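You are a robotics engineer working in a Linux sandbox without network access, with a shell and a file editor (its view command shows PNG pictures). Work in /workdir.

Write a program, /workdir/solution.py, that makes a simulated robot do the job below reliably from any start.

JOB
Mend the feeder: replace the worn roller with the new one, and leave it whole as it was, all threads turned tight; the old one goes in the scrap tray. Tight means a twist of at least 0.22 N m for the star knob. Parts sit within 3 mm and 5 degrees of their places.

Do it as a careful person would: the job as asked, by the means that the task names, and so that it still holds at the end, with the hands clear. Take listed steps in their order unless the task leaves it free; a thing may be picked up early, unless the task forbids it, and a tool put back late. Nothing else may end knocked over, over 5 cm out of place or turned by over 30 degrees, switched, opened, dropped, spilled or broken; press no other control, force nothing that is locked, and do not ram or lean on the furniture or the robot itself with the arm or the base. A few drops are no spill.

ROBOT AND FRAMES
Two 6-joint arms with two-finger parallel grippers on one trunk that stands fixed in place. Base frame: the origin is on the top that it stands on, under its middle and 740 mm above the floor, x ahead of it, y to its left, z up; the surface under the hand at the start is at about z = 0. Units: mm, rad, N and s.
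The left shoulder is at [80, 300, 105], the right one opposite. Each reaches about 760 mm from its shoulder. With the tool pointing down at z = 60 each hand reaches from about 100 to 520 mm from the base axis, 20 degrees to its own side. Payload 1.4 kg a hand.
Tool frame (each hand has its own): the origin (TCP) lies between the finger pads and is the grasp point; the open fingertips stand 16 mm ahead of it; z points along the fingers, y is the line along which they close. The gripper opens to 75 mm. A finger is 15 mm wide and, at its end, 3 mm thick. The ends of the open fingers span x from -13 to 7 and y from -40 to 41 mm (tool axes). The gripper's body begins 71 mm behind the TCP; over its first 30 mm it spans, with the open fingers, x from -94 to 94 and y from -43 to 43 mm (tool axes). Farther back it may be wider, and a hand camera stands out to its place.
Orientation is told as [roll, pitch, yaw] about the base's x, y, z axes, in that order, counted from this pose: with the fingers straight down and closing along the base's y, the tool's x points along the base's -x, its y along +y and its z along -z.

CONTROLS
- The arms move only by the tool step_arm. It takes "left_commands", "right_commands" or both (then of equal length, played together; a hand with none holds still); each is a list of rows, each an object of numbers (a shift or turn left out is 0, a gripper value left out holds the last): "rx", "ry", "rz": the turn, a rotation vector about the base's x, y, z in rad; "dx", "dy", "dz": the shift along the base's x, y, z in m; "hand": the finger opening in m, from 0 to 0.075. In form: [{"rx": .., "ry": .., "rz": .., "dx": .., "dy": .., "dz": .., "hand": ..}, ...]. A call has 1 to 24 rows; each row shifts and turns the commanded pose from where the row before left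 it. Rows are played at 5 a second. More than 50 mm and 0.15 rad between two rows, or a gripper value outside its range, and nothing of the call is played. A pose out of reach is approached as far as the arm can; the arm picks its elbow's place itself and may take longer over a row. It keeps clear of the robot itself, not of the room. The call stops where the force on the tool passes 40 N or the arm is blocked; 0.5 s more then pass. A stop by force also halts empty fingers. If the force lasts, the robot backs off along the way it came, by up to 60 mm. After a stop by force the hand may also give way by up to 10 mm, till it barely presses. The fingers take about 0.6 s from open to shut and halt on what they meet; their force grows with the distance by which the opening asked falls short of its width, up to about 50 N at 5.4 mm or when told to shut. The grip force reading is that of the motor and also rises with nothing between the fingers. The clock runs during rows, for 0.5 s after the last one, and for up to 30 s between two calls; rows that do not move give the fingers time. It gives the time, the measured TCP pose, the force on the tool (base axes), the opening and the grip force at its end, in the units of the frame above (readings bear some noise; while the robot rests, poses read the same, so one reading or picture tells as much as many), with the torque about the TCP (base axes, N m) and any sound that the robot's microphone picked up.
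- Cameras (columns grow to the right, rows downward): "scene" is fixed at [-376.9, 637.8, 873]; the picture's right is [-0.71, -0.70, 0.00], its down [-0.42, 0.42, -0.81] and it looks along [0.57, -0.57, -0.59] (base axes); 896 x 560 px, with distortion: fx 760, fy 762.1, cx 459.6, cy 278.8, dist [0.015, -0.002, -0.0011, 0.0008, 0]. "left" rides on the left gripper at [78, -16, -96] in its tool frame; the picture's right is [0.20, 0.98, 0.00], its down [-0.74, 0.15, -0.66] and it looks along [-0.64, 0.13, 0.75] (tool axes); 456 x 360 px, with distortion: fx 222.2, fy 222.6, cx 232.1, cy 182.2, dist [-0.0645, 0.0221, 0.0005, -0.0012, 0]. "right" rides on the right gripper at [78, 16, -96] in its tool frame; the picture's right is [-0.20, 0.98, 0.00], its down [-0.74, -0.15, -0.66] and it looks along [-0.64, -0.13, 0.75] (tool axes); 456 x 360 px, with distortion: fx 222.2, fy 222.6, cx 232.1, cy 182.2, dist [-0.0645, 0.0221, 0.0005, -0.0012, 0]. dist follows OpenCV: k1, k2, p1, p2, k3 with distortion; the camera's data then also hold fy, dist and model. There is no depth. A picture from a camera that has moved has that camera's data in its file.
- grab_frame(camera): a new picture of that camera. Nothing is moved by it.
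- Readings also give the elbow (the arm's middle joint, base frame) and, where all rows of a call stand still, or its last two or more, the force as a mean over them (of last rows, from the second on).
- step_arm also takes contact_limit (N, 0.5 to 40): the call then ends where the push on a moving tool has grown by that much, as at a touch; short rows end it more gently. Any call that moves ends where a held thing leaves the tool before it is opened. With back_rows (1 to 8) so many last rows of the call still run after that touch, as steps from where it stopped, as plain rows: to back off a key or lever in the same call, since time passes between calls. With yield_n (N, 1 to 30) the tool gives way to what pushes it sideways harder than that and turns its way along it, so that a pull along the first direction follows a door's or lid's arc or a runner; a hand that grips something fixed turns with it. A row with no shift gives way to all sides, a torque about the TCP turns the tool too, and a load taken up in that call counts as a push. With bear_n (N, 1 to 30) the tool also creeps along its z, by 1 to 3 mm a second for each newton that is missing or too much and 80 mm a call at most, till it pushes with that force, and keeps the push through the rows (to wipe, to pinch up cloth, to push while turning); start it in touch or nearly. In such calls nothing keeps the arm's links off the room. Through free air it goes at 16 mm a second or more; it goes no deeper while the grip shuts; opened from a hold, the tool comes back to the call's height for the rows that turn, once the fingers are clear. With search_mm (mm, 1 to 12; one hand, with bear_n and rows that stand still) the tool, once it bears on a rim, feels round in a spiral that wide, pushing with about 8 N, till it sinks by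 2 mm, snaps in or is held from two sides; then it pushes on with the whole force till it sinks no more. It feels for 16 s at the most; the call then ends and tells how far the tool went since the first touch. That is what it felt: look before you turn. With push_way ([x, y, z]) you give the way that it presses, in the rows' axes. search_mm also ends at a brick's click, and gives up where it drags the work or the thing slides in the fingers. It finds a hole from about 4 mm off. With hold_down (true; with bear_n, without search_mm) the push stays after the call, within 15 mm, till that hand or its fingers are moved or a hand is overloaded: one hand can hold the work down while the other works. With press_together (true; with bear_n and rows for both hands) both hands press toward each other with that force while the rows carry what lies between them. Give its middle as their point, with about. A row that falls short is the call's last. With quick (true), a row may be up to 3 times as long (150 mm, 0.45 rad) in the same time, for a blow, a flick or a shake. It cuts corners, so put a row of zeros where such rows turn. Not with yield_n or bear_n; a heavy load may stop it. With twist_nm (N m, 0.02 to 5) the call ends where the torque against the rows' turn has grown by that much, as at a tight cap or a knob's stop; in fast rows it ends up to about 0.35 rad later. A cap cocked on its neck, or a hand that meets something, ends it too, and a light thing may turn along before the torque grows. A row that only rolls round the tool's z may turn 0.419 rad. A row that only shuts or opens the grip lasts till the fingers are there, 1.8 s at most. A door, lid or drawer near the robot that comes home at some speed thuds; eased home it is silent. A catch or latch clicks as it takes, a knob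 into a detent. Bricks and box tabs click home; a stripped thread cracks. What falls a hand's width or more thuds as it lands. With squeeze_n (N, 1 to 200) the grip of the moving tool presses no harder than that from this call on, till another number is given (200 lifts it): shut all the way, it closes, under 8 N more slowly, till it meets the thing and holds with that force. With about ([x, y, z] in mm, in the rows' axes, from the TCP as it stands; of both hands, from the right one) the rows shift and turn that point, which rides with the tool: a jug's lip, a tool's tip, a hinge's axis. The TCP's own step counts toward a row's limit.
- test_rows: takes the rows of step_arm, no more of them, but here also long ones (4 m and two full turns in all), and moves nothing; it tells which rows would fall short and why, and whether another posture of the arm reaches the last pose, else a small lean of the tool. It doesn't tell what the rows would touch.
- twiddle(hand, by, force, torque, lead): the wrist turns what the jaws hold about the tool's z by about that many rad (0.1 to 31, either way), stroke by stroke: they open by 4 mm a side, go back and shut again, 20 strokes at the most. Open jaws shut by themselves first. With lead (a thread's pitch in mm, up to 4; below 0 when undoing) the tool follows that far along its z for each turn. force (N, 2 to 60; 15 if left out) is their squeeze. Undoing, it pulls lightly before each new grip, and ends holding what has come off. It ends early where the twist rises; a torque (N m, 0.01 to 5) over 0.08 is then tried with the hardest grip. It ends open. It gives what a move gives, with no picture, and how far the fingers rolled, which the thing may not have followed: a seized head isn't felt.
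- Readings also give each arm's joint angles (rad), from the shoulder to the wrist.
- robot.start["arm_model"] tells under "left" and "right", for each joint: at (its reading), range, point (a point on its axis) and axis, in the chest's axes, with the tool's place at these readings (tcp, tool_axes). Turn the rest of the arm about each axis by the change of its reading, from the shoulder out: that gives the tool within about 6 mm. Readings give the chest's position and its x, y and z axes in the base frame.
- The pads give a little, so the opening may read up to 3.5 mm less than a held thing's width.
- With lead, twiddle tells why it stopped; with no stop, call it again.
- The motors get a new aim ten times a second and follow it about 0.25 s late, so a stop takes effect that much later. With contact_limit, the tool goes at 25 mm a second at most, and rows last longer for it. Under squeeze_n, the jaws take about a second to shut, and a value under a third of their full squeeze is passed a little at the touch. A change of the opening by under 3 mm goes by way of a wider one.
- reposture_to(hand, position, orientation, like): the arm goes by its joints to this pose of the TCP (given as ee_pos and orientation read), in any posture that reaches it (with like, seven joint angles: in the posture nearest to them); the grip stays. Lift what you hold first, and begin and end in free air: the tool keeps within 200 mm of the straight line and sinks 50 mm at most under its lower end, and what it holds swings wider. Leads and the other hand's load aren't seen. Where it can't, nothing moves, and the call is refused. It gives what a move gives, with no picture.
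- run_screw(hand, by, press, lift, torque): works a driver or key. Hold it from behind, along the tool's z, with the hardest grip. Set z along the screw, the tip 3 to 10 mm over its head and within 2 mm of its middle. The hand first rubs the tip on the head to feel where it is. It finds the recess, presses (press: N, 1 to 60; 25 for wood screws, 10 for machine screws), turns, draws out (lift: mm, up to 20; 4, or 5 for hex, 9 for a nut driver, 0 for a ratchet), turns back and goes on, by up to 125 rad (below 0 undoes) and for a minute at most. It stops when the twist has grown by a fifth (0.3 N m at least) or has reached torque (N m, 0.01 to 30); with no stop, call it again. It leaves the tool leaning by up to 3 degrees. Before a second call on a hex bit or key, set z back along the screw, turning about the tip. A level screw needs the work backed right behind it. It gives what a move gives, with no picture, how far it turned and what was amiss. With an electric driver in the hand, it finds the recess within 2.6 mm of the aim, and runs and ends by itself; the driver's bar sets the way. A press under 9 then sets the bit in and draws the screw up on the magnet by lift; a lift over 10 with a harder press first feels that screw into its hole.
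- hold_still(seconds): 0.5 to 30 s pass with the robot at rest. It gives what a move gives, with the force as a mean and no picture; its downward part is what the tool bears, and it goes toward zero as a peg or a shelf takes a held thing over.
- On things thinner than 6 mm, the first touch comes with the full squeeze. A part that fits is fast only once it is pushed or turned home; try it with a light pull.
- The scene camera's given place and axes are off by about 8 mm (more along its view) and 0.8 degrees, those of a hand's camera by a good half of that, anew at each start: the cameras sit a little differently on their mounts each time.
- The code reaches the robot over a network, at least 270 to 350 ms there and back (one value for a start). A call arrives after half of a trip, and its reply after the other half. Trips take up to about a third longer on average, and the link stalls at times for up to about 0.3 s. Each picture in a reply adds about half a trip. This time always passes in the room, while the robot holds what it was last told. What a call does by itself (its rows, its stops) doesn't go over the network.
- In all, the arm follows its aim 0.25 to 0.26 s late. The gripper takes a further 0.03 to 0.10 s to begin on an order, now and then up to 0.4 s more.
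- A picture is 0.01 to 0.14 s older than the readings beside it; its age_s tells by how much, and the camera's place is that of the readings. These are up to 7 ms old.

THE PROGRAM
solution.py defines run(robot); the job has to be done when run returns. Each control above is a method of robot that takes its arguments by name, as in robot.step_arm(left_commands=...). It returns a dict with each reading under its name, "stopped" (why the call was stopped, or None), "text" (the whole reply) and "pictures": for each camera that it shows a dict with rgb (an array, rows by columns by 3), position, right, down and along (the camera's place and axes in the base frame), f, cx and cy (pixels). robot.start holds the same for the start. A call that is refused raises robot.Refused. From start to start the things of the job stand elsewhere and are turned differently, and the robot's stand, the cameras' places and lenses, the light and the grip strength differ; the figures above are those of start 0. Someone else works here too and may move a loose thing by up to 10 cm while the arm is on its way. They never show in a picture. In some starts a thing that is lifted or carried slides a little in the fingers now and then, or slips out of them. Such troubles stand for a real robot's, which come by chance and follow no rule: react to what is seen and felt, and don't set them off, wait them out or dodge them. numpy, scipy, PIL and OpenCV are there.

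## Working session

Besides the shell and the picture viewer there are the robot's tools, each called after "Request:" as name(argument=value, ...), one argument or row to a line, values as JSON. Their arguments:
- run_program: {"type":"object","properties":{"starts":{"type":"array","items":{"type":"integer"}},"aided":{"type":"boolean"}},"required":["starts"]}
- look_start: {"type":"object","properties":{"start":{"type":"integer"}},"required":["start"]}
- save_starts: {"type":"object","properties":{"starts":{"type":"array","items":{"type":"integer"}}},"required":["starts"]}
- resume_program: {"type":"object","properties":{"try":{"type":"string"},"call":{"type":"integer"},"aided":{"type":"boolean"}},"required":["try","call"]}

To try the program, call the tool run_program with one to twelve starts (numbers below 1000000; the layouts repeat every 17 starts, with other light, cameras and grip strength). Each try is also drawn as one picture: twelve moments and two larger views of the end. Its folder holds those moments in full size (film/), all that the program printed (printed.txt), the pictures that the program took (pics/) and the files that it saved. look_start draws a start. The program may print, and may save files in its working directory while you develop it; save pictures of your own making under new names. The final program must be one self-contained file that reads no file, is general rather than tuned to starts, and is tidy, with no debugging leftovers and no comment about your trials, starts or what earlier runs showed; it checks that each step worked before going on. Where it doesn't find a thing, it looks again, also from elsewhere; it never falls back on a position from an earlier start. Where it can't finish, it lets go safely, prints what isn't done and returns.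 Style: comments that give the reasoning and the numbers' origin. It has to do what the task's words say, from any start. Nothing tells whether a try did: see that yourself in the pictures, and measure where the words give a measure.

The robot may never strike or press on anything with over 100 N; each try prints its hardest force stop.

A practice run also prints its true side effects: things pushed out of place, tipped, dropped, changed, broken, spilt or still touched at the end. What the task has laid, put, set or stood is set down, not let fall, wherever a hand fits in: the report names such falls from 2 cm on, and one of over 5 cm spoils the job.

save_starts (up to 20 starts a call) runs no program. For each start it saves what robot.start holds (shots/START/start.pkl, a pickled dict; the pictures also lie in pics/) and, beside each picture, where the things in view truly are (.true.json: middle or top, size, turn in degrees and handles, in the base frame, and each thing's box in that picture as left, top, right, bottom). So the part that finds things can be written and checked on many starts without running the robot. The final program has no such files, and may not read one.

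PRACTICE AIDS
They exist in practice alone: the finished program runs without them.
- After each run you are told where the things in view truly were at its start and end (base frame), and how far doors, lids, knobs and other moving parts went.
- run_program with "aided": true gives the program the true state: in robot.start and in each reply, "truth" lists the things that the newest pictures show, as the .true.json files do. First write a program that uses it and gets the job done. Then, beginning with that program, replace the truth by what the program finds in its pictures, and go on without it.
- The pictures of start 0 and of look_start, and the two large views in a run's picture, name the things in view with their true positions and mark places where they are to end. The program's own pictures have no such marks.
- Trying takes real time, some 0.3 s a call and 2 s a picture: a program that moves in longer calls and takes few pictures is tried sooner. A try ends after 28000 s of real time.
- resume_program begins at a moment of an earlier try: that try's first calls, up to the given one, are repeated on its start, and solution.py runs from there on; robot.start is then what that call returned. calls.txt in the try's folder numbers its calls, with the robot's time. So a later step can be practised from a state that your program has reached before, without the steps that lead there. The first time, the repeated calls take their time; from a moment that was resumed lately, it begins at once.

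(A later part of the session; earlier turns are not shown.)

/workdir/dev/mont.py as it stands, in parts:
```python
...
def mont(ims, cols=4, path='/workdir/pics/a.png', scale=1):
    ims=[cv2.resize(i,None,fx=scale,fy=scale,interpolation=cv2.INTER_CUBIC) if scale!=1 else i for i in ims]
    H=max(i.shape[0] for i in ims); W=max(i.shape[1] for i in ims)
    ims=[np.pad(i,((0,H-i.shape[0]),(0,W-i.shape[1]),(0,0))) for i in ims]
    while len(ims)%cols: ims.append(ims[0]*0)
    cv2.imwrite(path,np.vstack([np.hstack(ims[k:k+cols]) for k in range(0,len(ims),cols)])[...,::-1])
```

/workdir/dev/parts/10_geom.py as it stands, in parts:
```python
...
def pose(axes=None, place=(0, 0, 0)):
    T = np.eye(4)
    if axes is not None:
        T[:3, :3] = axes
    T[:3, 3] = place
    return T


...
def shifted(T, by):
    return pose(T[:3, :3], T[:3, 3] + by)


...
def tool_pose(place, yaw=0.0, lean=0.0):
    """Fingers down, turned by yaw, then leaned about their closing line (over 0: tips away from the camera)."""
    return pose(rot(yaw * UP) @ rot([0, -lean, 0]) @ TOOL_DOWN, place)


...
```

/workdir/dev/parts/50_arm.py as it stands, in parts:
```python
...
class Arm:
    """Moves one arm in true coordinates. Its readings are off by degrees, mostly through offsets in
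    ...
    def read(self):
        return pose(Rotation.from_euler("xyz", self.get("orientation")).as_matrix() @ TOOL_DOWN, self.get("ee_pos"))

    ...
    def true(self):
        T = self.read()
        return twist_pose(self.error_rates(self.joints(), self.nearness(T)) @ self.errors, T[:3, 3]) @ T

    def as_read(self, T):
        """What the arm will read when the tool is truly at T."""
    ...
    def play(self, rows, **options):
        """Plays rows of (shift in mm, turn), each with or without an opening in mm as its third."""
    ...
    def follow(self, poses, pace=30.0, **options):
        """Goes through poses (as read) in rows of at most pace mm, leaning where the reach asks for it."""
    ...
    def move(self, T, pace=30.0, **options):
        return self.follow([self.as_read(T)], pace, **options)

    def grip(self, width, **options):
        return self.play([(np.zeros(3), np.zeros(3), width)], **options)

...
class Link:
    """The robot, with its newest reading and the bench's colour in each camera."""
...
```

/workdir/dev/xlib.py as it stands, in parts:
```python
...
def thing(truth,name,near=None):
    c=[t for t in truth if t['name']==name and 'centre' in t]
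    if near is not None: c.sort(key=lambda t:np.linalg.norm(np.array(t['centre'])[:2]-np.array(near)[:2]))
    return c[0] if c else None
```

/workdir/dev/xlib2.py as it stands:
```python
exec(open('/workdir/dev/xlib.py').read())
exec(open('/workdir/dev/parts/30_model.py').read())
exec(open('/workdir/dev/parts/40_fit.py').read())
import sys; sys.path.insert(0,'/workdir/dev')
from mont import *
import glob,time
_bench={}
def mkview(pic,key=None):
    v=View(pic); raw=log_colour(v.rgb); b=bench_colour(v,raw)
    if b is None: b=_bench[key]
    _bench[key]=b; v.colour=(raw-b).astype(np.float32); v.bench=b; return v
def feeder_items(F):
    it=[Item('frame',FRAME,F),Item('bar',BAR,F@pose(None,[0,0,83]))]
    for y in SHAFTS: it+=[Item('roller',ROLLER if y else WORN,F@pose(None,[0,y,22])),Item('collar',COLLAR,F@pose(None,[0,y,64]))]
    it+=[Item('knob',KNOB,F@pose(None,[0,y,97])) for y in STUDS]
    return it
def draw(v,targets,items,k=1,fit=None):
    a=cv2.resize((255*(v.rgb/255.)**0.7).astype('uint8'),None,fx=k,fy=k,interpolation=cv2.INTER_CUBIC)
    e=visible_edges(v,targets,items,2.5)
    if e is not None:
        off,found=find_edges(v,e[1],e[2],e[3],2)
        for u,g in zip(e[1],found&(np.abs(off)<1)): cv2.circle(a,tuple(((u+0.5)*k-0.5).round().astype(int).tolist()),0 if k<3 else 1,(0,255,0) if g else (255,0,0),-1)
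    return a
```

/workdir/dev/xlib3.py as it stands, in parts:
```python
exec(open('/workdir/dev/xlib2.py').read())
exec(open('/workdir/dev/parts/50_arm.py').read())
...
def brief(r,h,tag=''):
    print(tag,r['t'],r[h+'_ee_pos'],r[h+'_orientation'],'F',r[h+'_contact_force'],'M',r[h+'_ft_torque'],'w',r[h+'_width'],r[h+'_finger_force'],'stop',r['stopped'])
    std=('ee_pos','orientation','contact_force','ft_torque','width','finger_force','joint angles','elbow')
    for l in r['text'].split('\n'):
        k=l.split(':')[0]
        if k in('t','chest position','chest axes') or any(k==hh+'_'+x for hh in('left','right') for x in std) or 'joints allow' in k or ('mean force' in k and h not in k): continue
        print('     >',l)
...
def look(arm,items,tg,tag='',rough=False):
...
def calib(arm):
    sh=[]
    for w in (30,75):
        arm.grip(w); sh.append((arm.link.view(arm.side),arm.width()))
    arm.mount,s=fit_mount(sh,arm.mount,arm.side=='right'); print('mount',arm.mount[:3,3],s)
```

```bash
cd /workdir; ls runs/005_start9 runs/005_start9/*/ | head -70; cat runs/005_start9/calls.txt | cut -c1-260; cat dev/mont.py; python -c "
import pickle
s=pickle.load(open('shots/9/start.pkl','rb'))
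print(s.keys()); print(s['text'][:3000])
"; cat shots/9/pics/*scene.true.json | head -c 3000
```

```text
runs/005_start9:
calls.txt
film
film.png
log.pkl
pics
printed.txt
solution.py

runs/005_start9/film/:
00_0s.png
01_5s.png
02_11s.png
03_22s.png
04_88s.png
05_155s.png
06_222s.png
07_293s.png
08_371s.png
09_520s.png
10_596s.png
11_597s.png

runs/005_start9/pics/:
000_left.json
000_left.png
000_right.json
000_right.png
000_scene.json
000_scene.png
004_left.json
004_left.png
007_left.json
007_left.png
009_left.json
009_left.png
012_left.json
012_left.png
014_left.json
014_left.png
016_left.json
016_left.png
018_left.json
018_left.png
021_left.json
021_left.png
024_left.json
024_left.png
027_left.json
027_left.png
030_left.json
030_left.png
033_left.json
033_left.png
036_left.json
036_left.png
039_left.json
039_left.png
042_left.json
042_left.png
045_left.json
045_left.png
048_left.json
048_left.png
1 1.2 s step_arm
2 3.2 s step_arm
3 4.7 s step_arm
4 5.0 s grab_frame
5 6.6 s step_arm
6 7.0 s grab_frame
7 8.6 s step_arm
8 8.9 s grab_frame
9 11.2 s step_arm
10 11.5 s grab_frame
11 12.8 s step_arm
12 13.2 s grab_frame
13 14.4 s step_arm
14 14.7 s grab_frame
15 16.0 s step_arm
16 16.3 s grab_frame
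17 17.6 s step_arm
18 18.0 s grab_frame
19 22.1 s step_arm
20 22.4 s grab_frame
21 88.2 s twiddle
22 88.5 s grab_frame
23 155.1 s twiddle
24 155.4 s grab_frame
25 221.7 s twiddle
26 222.0 s grab_frame
27 292.9 s twiddle
28 293.2 s grab_frame
29 370.7 s twiddle
30 371.0 s grab_frame
31 446.1 s twiddle
32 446.4 s grab_frame
33 519.8 s twiddle
34 520.1 s grab_frame
35 596.2 s twiddle
36 596.6 s grab_frame
import numpy as np, cv2
def mont(ims, cols=4, path='/workdir/pics/a.png', scale=1):
    ims=[cv2.resize(i,None,fx=scale,fy=scale,interpolation=cv2.INTER_CUBIC) if scale!=1 else i for i in ims]
    H=max(i.shape[0] for i in ims); W=max(i.shape[1] for i in ims)
    ims=[np.pad(i,((0,H-i.shape[0]),(0,W-i.shape[1]),(0,0))) for i in ims]
    while len(ims)%cols: ims.append(ims[0]*0)
    cv2.imwrite(path,np.vstack([np.hstack(ims[k:k+cols]) for k in range(0,len(ims),cols)])[...,::-1])
dict_keys(['stopped', 'text', 't', 'left_ee_pos', 'left_orientation', 'left_contact_force', 'left_ft_torque', 'left_width', 'left_finger_force', 'left_joint angles', 'left_elbow', 'right_ee_pos', 'right_orientation', 'right_contact_force', 'right_ft_torque', 'right_width', 'right_finger_force', 'right_joint angles', 'right_elbow', 'chest position', 'chest axes', 'pictures', 'arm_model'])
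t: 0.0
left_ee_pos: [395.4, 295.8, 115.9]
left_orientation: [-0.007, 0.021, 0.0]
left_contact_force: [-0.3, -0.7, 0.5]
left_ft_torque: [-0.02, 0.01, -0.02]
left_width: 75.1
left_finger_force: 0.0
left_joint angles: [0.009, 0.44, 0.0, 1.325, 1.396, 1.564, 0.009]
left_elbow: [192.9, 298.9, 344.0]
right_ee_pos: [396.5, -296.0, 121.6]
right_orientation: [0.007, 0.031, -0.002]
right_contact_force: [0.0, -0.6, -0.1]
right_ft_torque: [0.02, -0.04, 0.0]
right_width: 75.1
right_finger_force: 0.0
right_joint angles: [0.007, 0.457, 0.0, 1.281, 1.435, 1.564, 0.009]
right_elbow: [196.0, -299.0, 342.1]
chest position: [-0.2, -0.2, 105.1]
chest axes: [[1.0, 0.0, 0.0], [0.0, 1.0, 0.0], [0.0, 0.0, 1.0]]
{"time_s": 0.0, "things": [{"name": "rubber roller", "centre": [320.0, 360.0, 43.0], "size": [48.0, 48.0, 42.0], "yaw": -90.0, "tilt": 0, "foot_top_z": [22.0, 64.0], "box": [328, 320, 359, 354]}, {"name": "brass collar", "centre": [320.0, 360.0, 73.0], "size": [24.0, 24.0, 18.0], "yaw": -90.0, "tilt": 0, "foot_top_z": [64.0, 82.0], "box": [335, 316, 350, 327]}, {"name": "new roller", "centre": [134.0, 441.0, 21.0], "size": [48.0, 48.0, 42.0], "yaw": 156.0, "tilt": 0, "foot_top_z": [0.0, 42.0], "box": [369, 386, 405, 428]}, {"name": "brass collar", "centre": [320.0, 300.0, 73.0], "size": [24.0, 24.0, 18.0], "yaw": -90.0, "tilt": 0, "foot_top_z": [64.0, 82.0], "box": [363, 305, 378, 316]}, {"name": "rubber roller", "centre": [320.0, 240.0, 43.0], "size": [48.0, 48.0, 42.0], "yaw": -90.0, "tilt": 0, "foot_top_z": [22.0, 64.0], "box": [383, 299, 411, 331]}, {"name": "brass collar", "centre": [320.0, 240.0, 73.0], "size": [24.0, 24.0, 18.0], "yaw": -90.0, "tilt": 0, "foot_top_z": [64.0, 82.0], "box": [390, 295, 404, 306]}, {"name": "bridge bar", "centre": [320.0, 300.0, 90.0], "size": [270.0,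 32.0, 14.0], "yaw": -90.0, "tilt": 0, "foot_top_z": [83.0, 97.0], "box": [297, 273, 433, 330]}, {"name": "star knob", "centre": [320.0, 415.0, 110.0], "size": [38.0, 33.0, 26.0], "yaw": -90.0, "tilt": 0, "foot_top_z": [97.0, 123.0], "box": [301, 295, 326, 318]}, {"name": "star knob", "centre": [320.0, 185.0, 110.0], "size": [38.0, 33.0, 26.0], "yaw": -90.0, "tilt": 0, "foot_top_z": [97.0, 123.0], "box": [408, 259, 430, 279]}, {"name": "worn roller", "centre": [320.0, 300.0, 43.0], "size": [48.0, 48.0, 42.0], "yaw": -90.0, "tilt": 0, "foot_top_z": [22.0, 64.0], "box": [357, 309, 386, 342]}, {"name": "leaflet", "centre": [620.0, 294.0, 133.0], "size": [420.0, 193.0, 265.0], "yaw": -93.0, "tilt": 0, "foot_top_z": [0.0, 265.0], "box": [129, 149, 384, 350]}, {"name": "edge band roll", "centre": [650.0, -200.0, 11.0], "size": [210.0, 210.0, 22.0], "yaw": -65.0, "tilt": 0, "foot_top_z": [0.0, 22.0], "box": [389, 221, 477, 256]}, {"name": "scrap tray", "centre": [155.0, 48.0, 18.0], "size": [130.0, 130.0, 35.0], "yaw": -67.0, "tilt": 0, "foot_top_z": [0.0, 35.0], "box": [507, 295, 582, 348]}]}
```

View /workdir/runs/005_start9/film.png

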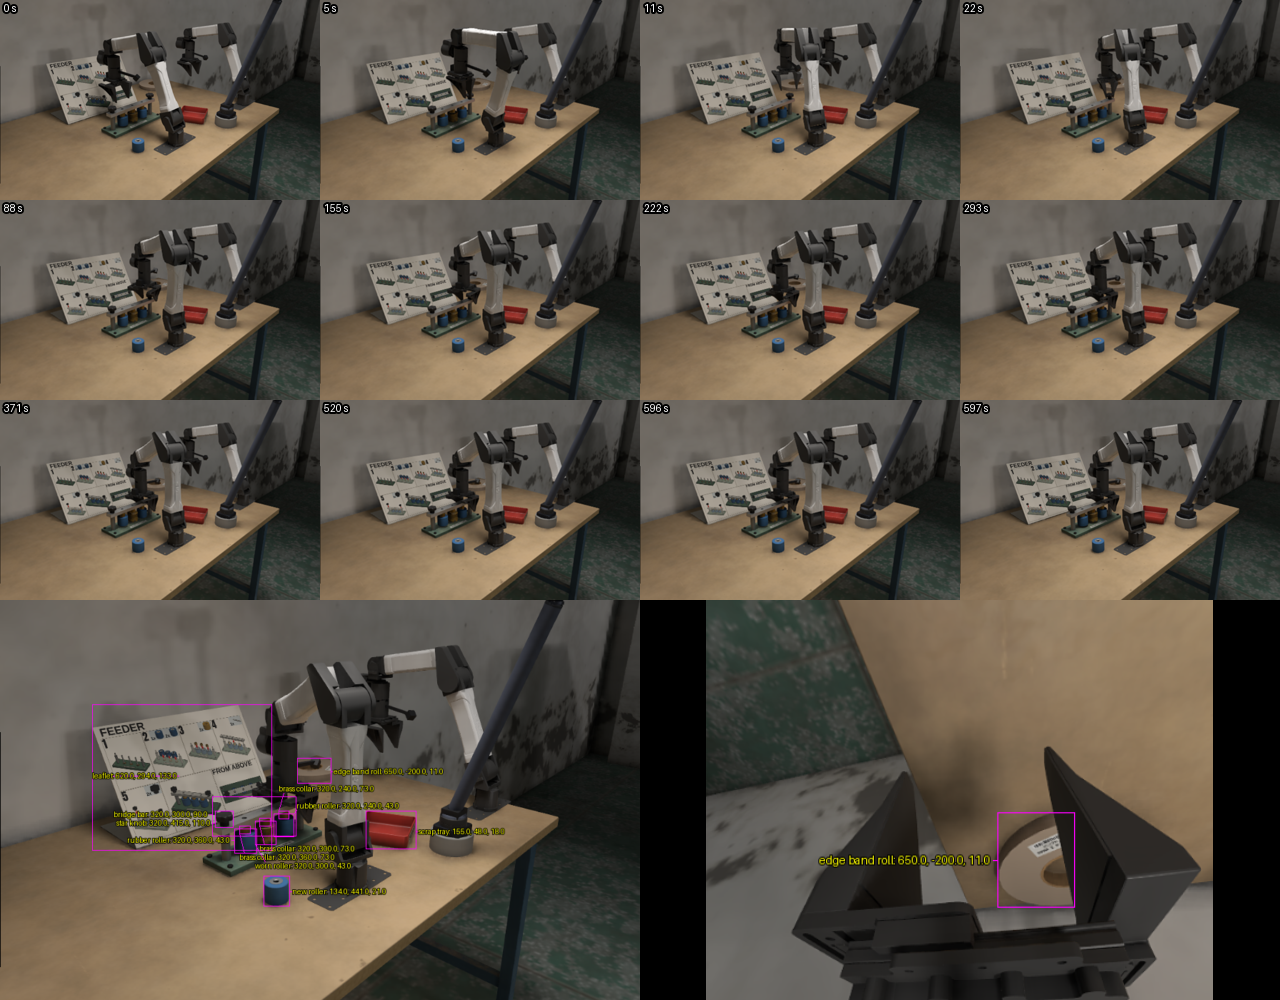

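```bash
cd /workdir; cat > solution.py <<'EOF'
exec(open('/workdir/dev/xlib3.py').read())
def run(robot):
    link=Link(robot); a=Arm(link,'left'); h='left'
    c=np.array(thing(robot.start['truth'],'bridge bar')['centre']); c[2]=0; F=pose(None,c)
    items=feeder_items(F); tg=[i for i in items if i.solids is not WORN and i.solids is not KNOB]
    a.follow([shifted(a.read(),[0,0,50])]); a.move(tool_pose([220,300,170])); calib(a)
    a.move(tool_pose(c+[-20,0,170])); look(a,items,tg,'first',True)
    k=c+[0,-115,0]; yaw=np.radians(-90)
    for z in (160,140,125,119):
        a.move(tool_pose(k+[0,0,z],yaw)); look(a,items,tg,z)
    z=119; pitch=2.0
    for s in range(12):
        brief(a.grip(0,squeeze_n=20),h,'grip')
        for half in range(2):
            T=a.true(); y0=np.arctan2(-T[0,1],T[1,1])
            ps=[a.as_read(tool_pose(k+[0,0,z+pitch*i/36],y0+np.radians(10*i))) for i in range(1,7)]
            brief(a.follow(ps),h,'turn'); z+=pitch/6
        v,t=look(a,items,tg,'turned'); kn=thing(t,'star knob',k); print('   KNOB',kn['centre'],kn['yaw'],kn['tilt'])
        brief(a.play([([0,0,1.5],np.zeros(3))]*3,contact_limit=6),h,'pull')
        v,t=look(a,items,tg,'pulled'); kn=thing(t,'star knob',k); print('   KNOB',kn['centre'],kn['yaw'],kn['tilt'])
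        a.play([([0,0,-1.5],np.zeros(3))]*3,contact_limit=6)
        a.grip(50)
        z=kn['centre'][2]+9
        a.follow([a.as_read(tool_pose(k+[0,0,z],yaw+np.radians(10*i))) for i in range(11,-1,-1)]); look(a,items,tg,'back')
        a.move(tool_pose(k+[0,0,z],yaw))
EOF
```

```text
(no output)
```

Request:
run_program(
  starts=[9],
  aided=true,
)

```text
start 9: the program ran to its end; ended at 292 s after 148 calls; force stops 0; side effects: none; picture: runs/006_start9/film.png
truly, at the start (base frame, mm): rubber roller middle [320.0, 360.0, 43.0], turned -90.0 degrees; brass collar middle [320.0, 360.0, 73.0], turned -90.0 degrees; new roller middle [134.0, 441.0, 21.0], turned 156.0 degrees; brass collar middle [320.0, 300.0, 73.0], turned -90.0 degrees; rubber roller middle [320.0, 240.0, 43.0], turned -90.0 degrees; brass collar middle [320.0, 240.0, 73.0], turned -90.0 degrees; bridge bar middle [320.0, 300.0, 90.0], turned -90.0 degrees; star knob middle [320.0, 415.0, 110.0], turned -90.0 degrees; star knob middle [320.0, 185.0, 110.0], turned -90.0 degrees; worn roller middle [320.0, 300.0, 43.0], turned -90.0 degrees; leaflet middle [620.0, 294.0, 133.0], turned -93.0 degrees; edge band roll middle [650.0, -200.0, 11.0], turned -65.0 degrees; scrap tray middle [155.0, 48.0, 18.0], turned -67.0 degrees
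truly, at the end (base frame, mm): rubber roller middle [320.0, 360.0, 43.0], turned -90.0 degrees; brass collar middle [320.0, 360.0, 73.0], turned -90.0 degrees; new roller middle [134.0, 441.0, 21.0], turned 156.0 degrees; brass collar middle [320.0, 300.0, 73.0], turned -90.0 degrees; rubber roller middle [320.0, 240.0, 43.0], turned -90.0 degrees; brass collar middle [320.0, 240.0, 73.0], turned -90.0 degrees; bridge bar middle [320.0, 300.0, 90.0], turned -90.0 degrees; star knob middle [320.0, 415.0, 110.0], turned -90.0 degrees; star knob middle [320.0, 185.0, 115.0], turned -92.0 degrees; worn roller middle [320.0, 300.0, 43.0], turned -90.0 degrees; scrap tray top [155.0, 48.0, 4.0], turned -67.0 degrees; scrap tray middle [155.0, 48.0, 18.0], turned -67.0 degrees; edge band roll middle [650.0, -200.0, 11.0], turned -65.0 degrees; leaflet middle [620.0, 294.0, 133.0], turned -93.0 degrees
w 32.6 16.6 stop None
  look pulled 0.98 419 corr [ 0.31 -0.17 -0.14] [-0.02 -0.02  0.06] true [320.33 184.7  123.2 ] [ 0.41  0.22 28.64]
   KNOB [320.0, 185.0, 114.0] 28.0 0
  look back 0.96 111 corr [-0.02  0.28  0.03] [-0.03 -0.01  0.08] true [320.16 185.74 123.36] [ -0.62  -0.32 -89.06]
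grip 248.5 [322.2, 185.0, 122.8] [-0.035, 0.023, -1.607] F [-1.5, 2.1, 0.0] M [-0.08, 0.01, -0.07] w 32.6 16.0 stop None
     > left_mean force: [0.86, -0.09, 0.17]
turn 252.3 [323.2, 187.3, 123.2] [0.001, 0.028, -0.569] F [0.2, -0.9, 0.1] M [0.02, -0.1, -0.03] w 32.6 16.4 stop None
turn 255.9 [322.1, 187.9, 122.6] [0.023, 0.014, 0.48] F [5.1, -2.1, 2.6] M [0.18, 0.3, -0.08] w 32.6 16.3 stop None
  look turned 0.98 416 corr [-0.33  0.   -0.23] [ 0.01  0.04 -0.06] true [320.93 185.01 123.15] [ 0.2  -0.15 29.11]
   KNOB [320.0, 185.0, 115.0] 148.0 0
pull 258.0 [321.2, 188.3, 122.8] [0.024, 0.018, 0.486] F [-1.2, 0.0, -3.5] M [0.12, 0.13, 0.02] w 32.6 16.1 stop None
  look pulled 0.98 413 corr [ 0.95 -0.33 -0.13] [ 0.03 -0.13 -0.05] true [321.   185.08 123.2 ] [ 0.22 -0.04 29.39]
   KNOB [320.0, 185.0, 115.0] 148.0 0
  look back 0.94 113 corr [-0.02 -0.26 -0.05] [ 0.03 -0.08  0.05] true [319.46 185.02 122.73] [ -0.81   0.31 -89.19]
grip 272.0 [321.9, 185.3, 124.0] [-0.029, 0.019, -1.607] F [1.2, -0.3, -0.2] M [-0.04, 0.08, 0.08] w 32.6 16.8 stop None
     > left_mean force: [0.78, 0.05, -0.01]
turn 275.3 [322.9, 187.3, 124.1] [0.002, 0.028, -0.581] F [-1.4, 1.3, -0.2] M [0.01, 0.07, -0.09] w 32.6 15.9 stop None
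turn 278.6 [321.6, 187.6, 123.8] [0.028, 0.023, 0.473] F [6.4, -1.5, 2.9] M [-0.01, 0.09, -0.09] w 32.6 15.9 stop None
  look turned 0.98 416 corr [-0.2   0.13 -0.09] [-0.01  0.05 -0.12] true [320.51 184.79 124.4 ] [ 0.5   0.37 28.63]
   KNOB [320.0, 185.0, 115.0] -93.0 0
pull 280.9 [321.5, 187.4, 123.7] [0.028, 0.023, 0.478] F [4.3, -2.2, 3.0] M [0.09, 0.25, -0.04] w 32.6 16.8 stop stopped in row 3 (left hand): the force on the tool changed by as much as was asked; the commanded pose now lies on the row's line, as far along as the tool got
     > stopped in row 3 (left hand): the force on the tool changed by as much as was asked; the commanded pose now lies on the row's line, as far along as the tool got
  look pulled 0.98 413 corr [0.08 0.22 0.08] [0.04 0.01 0.04] true [320.51 184.81 124.37] [ 0.53  0.35 28.97]
   KNOB [320.0, 185.0, 115.0] -92.0 0
  look back 0.96 113 corr [ 0.09  0.35 -0.01] [-0.04 -0.06  0.09] true [320.61 185.15 121.58] [ -0.96   0.3  -88.92]
```

```bash
cd /workdir; grep -E "KNOB|pull |turn " runs/006_start9/printed.txt | cut -c1-170
```

```text
turn 25.4 [323.4, 186.9, 118.3] [0.009, 0.028, -0.571] F [-1.4, 0.9, -0.1] M [-0.04, 0.1, -0.08] w 32.4 15.9 stop None
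turn 28.7 [322.1, 188.1, 117.7] [0.028, 0.012, 0.48] F [4.4, -1.5, 2.1] M [-0.02, 0.08, -0.03] w 32.4 16.0 stop None
   KNOB [320.0, 185.0, 111.0] 29.0 0
pull 31.1 [322.3, 188.3, 117.6] [0.03, 0.01, 0.482] F [1.8, -2.2, 1.4] M [0.01, -0.12, 0.01] w 32.4 16.4 stop stopped in row 3 (left hand): the force on the tool changed 
   KNOB [320.0, 185.0, 111.0] 29.0 0
turn 47.7 [323.0, 186.9, 120.0] [0.004, 0.023, -0.576] F [1.5, -1.7, 1.8] M [0.23, 0.06, -0.12] w 32.6 15.8 stop None
turn 51.1 [321.9, 188.2, 119.8] [0.023, 0.023, 0.473] F [5.8, -2.3, 2.5] M [0.11, 0.25, -0.1] w 32.6 16.3 stop None
   KNOB [320.0, 185.0, 111.0] 148.0 0
pull 53.3 [321.4, 187.9, 119.9] [0.025, 0.024, 0.476] F [-2.2, 0.8, -4.3] M [-0.02, 0.0, -0.06] w 32.6 16.4 stop None
   KNOB [320.0, 185.0, 111.0] 148.0 0
turn 70.0 [322.3, 187.4, 119.5] [0.0, 0.033, -0.572] F [-5.5, 1.9, -0.9] M [0.19, -0.12, -0.06] w 32.6 15.9 stop None
turn 73.2 [321.6, 187.8, 119.2] [0.026, 0.021, 0.473] F [4.3, -1.7, 0.3] M [-0.07, -0.03, -0.1] w 32.6 16.6 stop None
   KNOB [320.0, 185.0, 111.0] -93.0 0
pull 75.2 [320.7, 188.0, 119.3] [0.028, 0.023, 0.473] F [-0.6, 0.2, -1.2] M [-0.13, -0.1, -0.04] w 32.6 16.1 stop None
   KNOB [320.0, 185.0, 111.0] -93.0 0
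turn 92.1 [322.5, 186.9, 119.8] [0.002, 0.032, -0.58] F [-5.5, 3.4, -1.1] M [-0.22, -0.07, -0.11] w 32.6 16.2 stop None
turn 95.3 [322.1, 188.0, 119.3] [0.026, 0.021, 0.471] F [3.9, -1.2, 1.0] M [0.16, 0.17, -0.08] w 32.6 16.1 stop None
   KNOB [320.0, 185.0, 112.0] 27.0 0
pull 97.9 [322.0, 187.7, 119.3] [0.026, 0.021, 0.475] F [3.9, -1.5, 2.6] M [0.17, 0.24, -0.04] w 32.6 16.0 stop stopped in row 3 (left hand): the force on the tool change
   KNOB [320.0, 185.0, 112.0] 28.0 0
turn 113.8 [323.0, 186.9, 120.3] [0.007, 0.028, -0.579] F [-3.1, 1.4, 0.3] M [-0.17, 0.05, -0.11] w 32.6 16.5 stop None
turn 117.6 [321.9, 187.9, 119.7] [0.021, 0.019, 0.484] F [1.7, -0.3, -0.3] M [0.22, 0.27, -0.04] w 32.6 16.0 stop None
   KNOB [320.0, 185.0, 112.0] 148.0 0
pull 119.9 [322.2, 188.2, 119.7] [0.019, 0.019, 0.485] F [4.5, -1.4, 3.0] M [0.1, 0.0, -0.02] w 32.6 16.6 stop stopped in row 3 (left hand): the force on the tool changed
   KNOB [320.0, 185.0, 112.0] 148.0 0
turn 136.2 [321.9, 187.6, 120.8] [0.004, 0.033, -0.576] F [-3.2, 1.3, 0.2] M [-0.07, -0.09, -0.06] w 32.6 15.8 stop None
turn 140.6 [321.1, 187.6, 120.4] [0.026, 0.014, 0.475] F [5.9, -1.5, 1.6] M [0.28, 0.28, -0.04] w 32.6 16.0 stop None
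   KNOB [320.0, 185.0, 113.0] -92.0 0
pull 143.0 [321.1, 187.4, 120.2] [0.028, 0.014, 0.479] F [3.9, -1.0, 1.4] M [0.04, 0.02, 0.01] w 32.6 16.7 stop stopped in row 3 (left hand): the force on the tool change
   KNOB [320.0, 185.0, 113.0] -92.0 0
turn 159.4 [322.2, 187.0, 121.8] [0.004, 0.031, -0.581] F [-3.6, 1.9, 0.2] M [-0.15, 0.11, -0.09] w 32.6 16.1 stop None
turn 162.8 [321.5, 187.6, 121.7] [0.026, 0.019, 0.47] F [5.1, -0.8, 1.5] M [0.06, 0.02, -0.1] w 32.6 16.8 stop None
   KNOB [320.0, 185.0, 113.0] 27.0 0
pull 165.2 [321.0, 187.9, 121.8] [0.03, 0.021, 0.478] F [-1.8, 0.7, -1.6] M [0.03, 0.03, -0.1] w 32.6 15.7 stop None
   KNOB [320.0, 185.0, 113.0] 28.0 0
turn 183.9 [322.8, 187.0, 121.8] [0.003, 0.028, -0.571] F [-4.7, 1.6, 0.0] M [0.01, -0.06, -0.04] w 32.6 16.6 stop None
turn 187.3 [322.2, 188.4, 121.4] [0.026, 0.017, 0.478] F [2.4, -1.9, 0.5] M [0.04, 0.03, -0.07] w 32.6 15.7 stop None
   KNOB [320.0, 185.0, 114.0] 148.0 0
pull 189.7 [322.3, 188.1, 121.3] [0.026, 0.016, 0.478] F [3.7, -1.1, 0.6] M [0.12, 0.26, -0.06] w 32.6 16.3 stop stopped in row 3 (left hand): the force on the tool chang
   KNOB [320.0, 185.0, 114.0] 148.0 0
turn 206.4 [322.9, 187.4, 123.2] [0.0, 0.021, -0.572] F [-1.3, -1.2, -0.1] M [0.23, -0.04, -0.08] w 32.6 16.5 stop None
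turn 209.7 [322.0, 188.1, 122.9] [0.024, 0.023, 0.471] F [1.7, -0.3, 0.5] M [-0.22, -0.17, -0.08] w 32.6 15.9 stop None
   KNOB [320.0, 185.0, 114.0] -92.0 0
pull 211.4 [321.9, 187.9, 122.8] [0.021, 0.019, 0.478] F [1.1, -1.2, 1.0] M [0.05, 0.01, -0.05] w 32.6 16.3 stop stopped in row 1 (left hand): the force on the tool chang
   KNOB [320.0, 185.0, 114.0] -92.0 0
turn 229.7 [322.3, 187.4, 123.2] [0.003, 0.032, -0.579] F [1.3, 0.2, 0.0] M [-0.17, 0.01, -0.08] w 32.6 16.2 stop None
turn 233.0 [321.2, 187.6, 122.7] [0.026, 0.019, 0.469] F [1.8, -0.5, -0.3] M [-0.17, -0.15, -0.08] w 32.6 16.1 stop None
   KNOB [320.0, 185.0, 114.0] 27.0 0
pull 235.6 [320.9, 187.8, 122.8] [0.026, 0.021, 0.473] F [0.0, -2.0, -1.9] M [0.08, -0.04, -0.01] w 32.6 16.6 stop None
   KNOB [320.0, 185.0, 114.0] 28.0 0
turn 252.3 [323.2, 187.3, 123.2] [0.001, 0.028, -0.569] F [0.2, -0.9, 0.1] M [0.02, -0.1, -0.03] w 32.6 16.4 stop None
turn 255.9 [322.1, 187.9, 122.6] [0.023, 0.014, 0.48] F [5.1, -2.1, 2.6] M [0.18, 0.3, -0.08] w 32.6 16.3 stop None
   KNOB [320.0, 185.0, 115.0] 148.0 0
pull 258.0 [321.2, 188.3, 122.8] [0.024, 0.018, 0.486] F [-1.2, 0.0, -3.5] M [0.12, 0.13, 0.02] w 32.6 16.1 stop None
   KNOB [320.0, 185.0, 115.0] 148.0 0
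turn 275.3 [322.9, 187.3, 124.1] [0.002, 0.028, -0.581] F [-1.4, 1.3, -0.2] M [0.01, 0.07, -0.09] w 32.6 15.9 stop None
turn 278.6 [321.6, 187.6, 123.8] [0.028, 0.023, 0.473] F [6.4, -1.5, 2.9] M [-0.01, 0.09, -0.09] w 32.6 15.9 stop None
   KNOB [320.0, 185.0, 115.0] -93.0 0
pull 280.9 [321.5, 187.4, 123.7] [0.028, 0.023, 0.478] F [4.3, -2.2, 3.0] M [0.09, 0.25, -0.04] w 32.6 16.8 stop stopped in row 3 (left hand): the force on the tool chang
   KNOB [320.0, 185.0, 115.0] -92.0 0
```

```bash
cd /workdir
cat > solution.py <<'EOF'
exec(open('/workdir/dev/xlib3.py').read())
def run(robot):
    link=Link(robot); a=Arm(link,'left'); h='left'
    c=np.array(thing(robot.start['truth'],'bridge bar')['centre']); c[2]=0; F=pose(None,c)
    items=feeder_items(F); tg=[i for i in items if i.solids is not WORN and i.solids is not KNOB]
    a.follow([shifted(a.read(),[0,0,50])]); a.move(tool_pose([220,300,170])); calib(a)
    a.move(tool_pose(c+[-20,0,170])); look(a,items,tg,'first',True)
    k=c+[0,115,0]; yaw=np.radians(-90)
    for z in (160,140,125,119):
        a.move(tool_pose(k+[0,0,z],yaw)); look(a,items,tg,z)
    z=119; pitch=1.25
    for s in range(40):
        a.grip(0,squeeze_n=20)
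        ps=[a.as_read(tool_pose(k+[0,0,z+pitch*i/48],yaw+np.radians(7.5*i))) for i in range(1,25)]
        brief(a.follow(ps),h,'turn %d'%s); z+=pitch/2
        z0=a.read()[2,3]
        brief(a.play([([0,0,4],np.zeros(3))]*2),h,'pull')
        print('rose',a.read()[2,3]-z0)
        if a.read()[2,3]-z0>3: break
        a.play([([0,0,-4],np.zeros(3))]*2)
        a.grip(50)
        if s%4==0:
            v,t=look(a,items,tg,'turned'); kn=thing(t,'star knob',k); print('   KNOB',kn['centre'],kn['yaw'],kn['tilt'])
        a.follow([a.as_read(tool_pose(k+[0,0,z],yaw+np.radians(7.5*i))) for i in range(23,-1,-1)]); 
        a.move(tool_pose(k+[0,0,z],yaw))
    v,t=look(a,items,tg,'free'); kn=thing(t,'star knob',k); print('   KNOB',kn['centre'],kn['yaw'],kn['tilt'])
    for p,y in (([0,0,145],90),([0,0,160],90),([30,0,150],0),([30,0,135],0),([40,0,125],0),([0,-35,135],-90),([0,35,135],90)):
        a.move(tool_pose(k+p,np.radians(y))); v,t=look(a,items,tg,str(p)); kn=thing(t,'star knob',k); print('   KNOB',kn['centre'],kn['yaw'],kn['tilt'])
EOF
```

```text
(no output)
```

Request:
run_program(
  starts=[9],
  aided=true,
)

```text
start 9: the program ran to its end; ended at 429 s after 147 calls; force stops 0; side effects: unit knob0 is still touched; picture: runs/007_start9/film.png
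truly, at the start (base frame, mm): rubber roller middle [320.0, 360.0, 43.0], turned -90.0 degrees; brass collar middle [320.0, 360.0, 73.0], turned -90.0 degrees; new roller middle [134.0, 441.0, 21.0], turned 156.0 degrees; brass collar middle [320.0, 300.0, 73.0], turned -90.0 degrees; rubber roller middle [320.0, 240.0, 43.0], turned -90.0 degrees; brass collar middle [320.0, 240.0, 73.0], turned -90.0 degrees; bridge bar middle [320.0, 300.0, 90.0], turned -90.0 degrees; star knob middle [320.0, 415.0, 110.0], turned -90.0 degrees; star knob middle [320.0, 185.0, 110.0], turned -90.0 degrees; worn roller middle [320.0, 300.0, 43.0], turned -90.0 degrees; leaflet middle [620.0, 294.0, 133.0], turned -93.0 degrees; edge band roll middle [650.0, -200.0, 11.0], turned -65.0 degrees; scrap tray middle [155.0, 48.0, 18.0], turned -67.0 degrees
truly, at the end (base frame, mm): rubber roller middle [320.0, 360.0, 43.0], turned -90.0 degrees; brass collar middle [320.0, 360.0, 73.0], turned -90.0 degrees; new roller middle [134.0, 441.0, 21.0], turned 156.0 degrees; brass collar middle [320.0, 300.0, 73.0], turned -90.0 degrees; rubber roller middle [320.0, 240.0, 43.0], turned -90.0 degrees; brass collar middle [320.0, 240.0, 73.0], turned -90.0 degrees; bridge bar middle [320.0, 300.0, 90.0], turned -90.0 degrees; star knob middle [319.0, 449.0, 124.0], turned 88.0 degrees; star knob middle [320.0, 185.0, 110.0], turned -90.0 degrees; worn roller middle [320.0, 300.0, 43.0], turned -90.0 degrees; edge band roll middle [650.0, -200.0, 11.0], turned -65.0 degrees; leaflet middle [620.0, 294.0, 133.0], turned -93.0 degrees; scrap tray middle [155.0, 48.0, 18.0], turned -67.0 degrees
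32.6 16.1 stop None
rose 0.5
  look turned 0.92 108 corr [-0.2   0.36  0.13] [-0.03 -0.01  0.03] true [320.55 413.46 125.32] [ 0.08  0.58 89.07]
   KNOB [320.0, 415.0, 116.0] 88.0 0
turn 9 310.1 [319.4, 411.4, 125.0] [0.033, 0.014, 1.527] F [4.3, 1.7, 2.7] M [-0.07, 0.22, -0.14] w 32.6 16.0 stop None
pull 311.3 [318.6, 410.6, 125.3] [0.037, 0.016, 1.527] F [-0.7, -1.2, -5.9] M [-0.02, 0.01, -0.03] w 32.6 16.2 stop None
rose 0.29999999999999716
turn 10 340.9 [319.3, 411.7, 124.6] [0.026, 0.005, 1.53] F [3.1, 1.1, 1.6] M [0.03, 0.04, -0.07] w 32.6 16.2 stop None
pull 342.6 [318.4, 411.0, 125.2] [0.033, 0.009, 1.532] F [-3.1, -2.3, -3.4] M [0.1, -0.16, -0.06] w 32.6 16.4 stop None
rose 0.6000000000000085
turn 11 373.7 [319.4, 413.1, 126.1] [0.023, 0.003, 1.532] F [3.7, 0.7, 1.3] M [0.06, 0.18, -0.08] w 32.6 16.3 stop None
pull 375.0 [318.6, 412.8, 126.3] [0.028, 0.005, 1.538] F [-1.3, -1.2, -6.5] M [0.07, -0.02, -0.06] w 32.6 16.4 stop None
rose 0.20000000000000284
turn 12 404.1 [319.1, 412.7, 125.9] [0.033, 0.014, 1.532] F [4.0, 1.9, 1.2] M [0.0, -0.01, -0.05] w 32.6 15.8 stop None
pull 405.4 [317.2, 411.8, 129.8] [0.039, 0.017, 1.534] F [-0.1, -0.8, -2.2] M [-0.01, 0.0, -0.02] w 32.6 15.7 stop None
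rose 3.9000000000000057
  look free 0.95 114 corr [ 0.35 -0.35  0.24] [-0.03 -0.06 -0.  ] true [318.36 413.4  131.2 ] [ 0.43  0.77 89.47]
   KNOB [318.0, 414.0, 122.0] 88.0 1
  look [0, 0, 145] 0.93 115 corr [0.08 0.1  0.07] [-0.02 -0.   -0.02] true [320.04 415.7  146.13] [ 0.06  0.   90.18]
   KNOB [320.0, 417.0, 137.0] 89.0 0
  look [0, 0, 160] 0.91 130 corr [-0.06  0.4   0.14] [-0.01 -0.    0.02] true [320.17 415.51 161.52] [-0.24 -0.16 90.21]
   KNOB [320.0, 417.0, 152.0] 89.0 0
  look [30, 0, 150] 0.97 258 corr [-0.13  1.27 -0.57] [-0.21  0.05  0.26] true [348.51 418.65 153.41] [-0.64 -0.21  1.12]
   KNOB [349.0, 419.0, 145.0] 0.0 1
  look [30, 0, 135] 0.96 266 corr [-0.16 -0.11 -0.4 ] [-0.12  0.09  0.06] true [351.7  414.51 133.44] [-0.54 -0.02 -0.18]
   KNOB [352.0, 415.0, 125.0] -1.0 1
  look [40, 0, 125] 0.96 261 corr [ 0.21 -0.35  0.09] [-0.    0.01 -0.14] true [357.44 414.47 128.26] [ 0.1  -0.14 -0.34]
   KNOB [358.0, 415.0, 120.0] -1.0 0
  look [0, -35, 135] 0.91 312 corr [-0.83  0.84 -0.05] [0.16 0.   0.18] true [323.19 381.58 132.4 ] [  0.15   0.17 -89.47]
   KNOB [324.0, 381.0, 124.0] -91.0 0
  look [0, 35, 135] 0.95 37 corr [ 0.28 -1.07  0.03] [-0.21  0.01 -0.07] true [319.45 448.09 132.78] [ 0.72  0.42 88.88]
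   KNOB [319.0, 449.0, 124.0] 88.0 1
```

```bash
cd /workdir; grep -E "KNOB|rose|turn " runs/007_start9/printed.txt | cut -c1-130 | paste - - | cut -c1-200 | tail -30
```

```text
turn 0 33.5 [319.5, 412.3, 118.1] [0.04, 0.007, 1.532] F [3.4, 2.2, 2.8] M [0.01, 0.1, -0.09] w 32.4 15.7 stop None	rose 0.30000000000001137
   KNOB [320.0, 415.0, 111.0] 89.0 0	turn 1 65.5 [319.4, 413.5, 118.7] [0.037, 0.009, 1.531] F [6.2, 3.5, 2.6] M [-0.18, 0.23, -0.06] w 32.6 16.1 stop None
rose 0.3999999999999915	turn 2 95.4 [319.5, 412.7, 119.9] [0.035, 0.012, 1.529] F [5.7, 3.9, 3.1] M [-0.18, 0.27, -0.07] w 32.6 16.0 stop None
rose 0.5999999999999943	turn 3 125.4 [319.4, 413.0, 120.1] [0.047, 0.025, 1.524] F [4.2, 0.4, -0.2] M [0.09, -0.11, -0.07] w 32.4 16.0 stop None
rose 0.4000000000000057	turn 4 155.6 [319.2, 411.5, 120.3] [0.028, 0.017, 1.529] F [1.0, -2.8, -0.8] M [0.12, 0.26, -0.09] w 32.4 16.1 stop None
rose 0.5	   KNOB [320.0, 415.0, 113.0] 88.0 0
turn 5 186.5 [319.5, 413.3, 121.3] [0.04, 0.014, 1.533] F [3.8, 1.3, 0.9] M [-0.05, 0.13, -0.09] w 32.6 16.2 stop None	rose 0.5
turn 6 217.1 [319.3, 412.8, 121.5] [0.038, 0.021, 1.532] F [2.4, -0.3, -0.5] M [-0.04, -0.04, -0.09] w 32.4 16.3 stop None	rose 0.5
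turn 7 248.1 [319.4, 410.9, 122.5] [0.03, 0.016, 1.52] F [3.8, 0.0, 0.9] M [0.15, 0.0, -0.09] w 32.6 16.7 stop None	rose 0.5999999999999943
turn 8 279.2 [319.4, 412.1, 124.1] [0.029, 0.014, 1.529] F [4.0, 0.5, 3.1] M [0.01, 0.31, -0.07] w 32.6 16.2 stop None	rose 0.5
   KNOB [320.0, 415.0, 116.0] 88.0 0	turn 9 310.1 [319.4, 411.4, 125.0] [0.033, 0.014, 1.527] F [4.3, 1.7, 2.7] M [-0.07, 0.22, -0.14] w 32.6 16.0 stop None
rose 0.29999999999999716	turn 10 340.9 [319.3, 411.7, 124.6] [0.026, 0.005, 1.53] F [3.1, 1.1, 1.6] M [0.03, 0.04, -0.07] w 32.6 16.2 stop None
rose 0.6000000000000085	turn 11 373.7 [319.4, 413.1, 126.1] [0.023, 0.003, 1.532] F [3.7, 0.7, 1.3] M [0.06, 0.18, -0.08] w 32.6 16.3 stop None
rose 0.20000000000000284	turn 12 404.1 [319.1, 412.7, 125.9] [0.033, 0.014, 1.532] F [4.0, 1.9, 1.2] M [0.0, -0.01, -0.05] w 32.6 15.8 stop None
rose 3.9000000000000057	   KNOB [318.0, 414.0, 122.0] 88.0 1
   KNOB [320.0, 417.0, 137.0] 89.0 0	   KNOB [320.0, 417.0, 152.0] 89.0 0
   KNOB [349.0, 419.0, 145.0] 0.0 1	   KNOB [352.0, 415.0, 125.0] -1.0 1
   KNOB [358.0, 415.0, 120.0] -1.0 0	   KNOB [324.0, 381.0, 124.0] -91.0 0
   KNOB [319.0, 449.0, 124.0] 88.0 1	
```

```bash
cd /workdir; sed -n 14,45p runs/007_start9/calls.txt | paste - - - -; ls -l --time-style=full-iso runs/007_start9/pics/*.png runs/007_start9/*.* | awk '{print $7,$9}'; for d in runs/004*; do ls -l --time-style=full-iso $d/solution.py $d/film.png | awk '{printf "%s ", substr($7,1,8)}'; tail -1 $d/calls.txt; done; nproc; top -bn1 | head -12
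```

```text
14 16.5 s grab_frame	15 17.7 s step_arm	16 18.0 s grab_frame	17 22.1 s step_arm
18 27.9 s step_arm	19 33.5 s step_arm	20 34.7 s step_arm	21 36.0 s step_arm
22 37.2 s step_arm	23 37.5 s grab_frame	24 43.5 s step_arm	25 49.1 s step_arm
26 50.2 s step_arm	27 54.0 s step_arm	28 59.8 s step_arm	29 65.5 s step_arm
30 66.7 s step_arm	31 68.0 s step_arm	32 69.2 s step_arm	33 75.0 s step_arm
34 80.6 s step_arm	35 81.6 s step_arm	36 83.9 s step_arm	37 89.6 s step_arm
38 95.4 s step_arm	39 96.6 s step_arm	40 97.8 s step_arm	41 99.1 s step_arm
42 105.0 s step_arm	43 110.7 s step_arm	44 111.7 s step_arm	45 113.9 s step_arm
00:00:00.000000000 runs/007_start9/calls.txt
00:00:00.000000000 runs/007_start9/film.png
16:46:01.097908571 runs/007_start9/log.pkl
00:00:00.000000000 runs/007_start9/pics/000_left.png
00:00:00.000000000 runs/007_start9/pics/000_right.png
00:00:00.000000000 runs/007_start9/pics/000_scene.png
00:00:00.000000000 runs/007_start9/pics/004_left.png
00:00:00.000000000 runs/007_start9/pics/007_left.png
00:00:00.000000000 runs/007_start9/pics/009_left.png
00:00:00.000000000 runs/007_start9/pics/012_left.png
00:00:00.000000000 runs/007_start9/pics/014_left.png
00:00:00.000000000 runs/007_start9/pics/016_left.png
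00:00:00.000000000 runs/007_start9/pics/018_left.png
00:00:00.000000000 runs/007_start9/pics/028_left.png
00:00:00.000000000 runs/007_start9/pics/080_left.png
00:00:00.000000000 runs/007_start9/pics/126_left.png
00:00:00.000000000 runs/007_start9/pics/167_left.png
00:00:00.000000000 runs/007_start9/pics/169_left.png
00:00:00.000000000 runs/007_start9/pics/171_left.png
00:00:00.000000000 runs/007_start9/pics/173_left.png
00:00:00.000000000 runs/007_start9/pics/175_left.png
00:00:00.000000000 runs/007_start9/pics/177_left.png
00:00:00.000000000 runs/007_start9/pics/180_left.png
00:00:00.000000000 runs/007_start9/pics/183_left.png
16:46:01.097908571 runs/007_start9/printed.txt
16:38:13.804443418 runs/007_start9/solution.py
00:00:00 15:44:09 56 89.4 s step_arm
00:00:00 15:43:36 39 53.9 s step_arm
00:00:00 15:43:36 39 56.1 s step_arm
00:00:00 15:43:36 56 91.8 s step_arm
00:00:00 15:44:04 56 88.9 s step_arm
00:00:00 15:43:36 39 53.0 s step_arm
2
top - 17:09:46 up  1:45,  0 users,  load average: 0.01, 0.02, 0.00
Tasks: 78 total, 1 running, 77 sleep, 0 d-sleep, 0 stopped, 0 zombie
%Cpu(s):  2.4 us,  0.0 sy,  0.0 ni, 97.6 id,  0.0 wa,  0.0 hi,  0.0 si,  0.0 st 
MiB Mem :   3984.7 total,   3804.8 free,    274.1 used,     59.9 buff/cache     
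MiB Swap:      0.0 total,      0.0 free,      0.0 used.   3710.6 avail Mem 

  PID USER      PR  NI    VIRT    RES    SHR S  %CPU  %MEM     TIME+ COMMAND
 2011 agent     20   0    8484   5652   3396 R   4.9   0.1   0:00.01 top
    1 root      10 -10   65168  13100  10132 S   0.0   0.3   0:19.47 process_a+
    2 root      20   0       0      0      0 S   0.0   0.0   0:00.00 kthreadd
    3 root      20   0       0      0      0 S   0.0   0.0   0:00.00 pool_work+
    4 root       0 -20       0      0      0 I   0.0   0.0   0:00.00 kworker/R+
```

```bash
cd /workdir
cat > dev/t_show.py <<'EOF'
exec(open('/workdir/dev/xlib2.py').read())
L=pickle.load(open(sys.argv[1]+'/log.pkl','rb')); idx=eval(sys.argv[2])
ims=[]
for i in idx:
    a=(255*(L[i]['pic']['rgb']/255.)**0.6).astype('uint8'); cv2.putText(a,str(L[i]['tag']),(5,15),0,0.5,(255,255,0)); ims.append(a)
mont(ims,int(sys.argv[3]) if len(sys.argv)>3 else 3)
print(len(L))
EOF
python dev/t_show.py runs/007_start9 "[2,4,-8,-7,-6,-5,-4,-3,-2]"
```

```text
16
```

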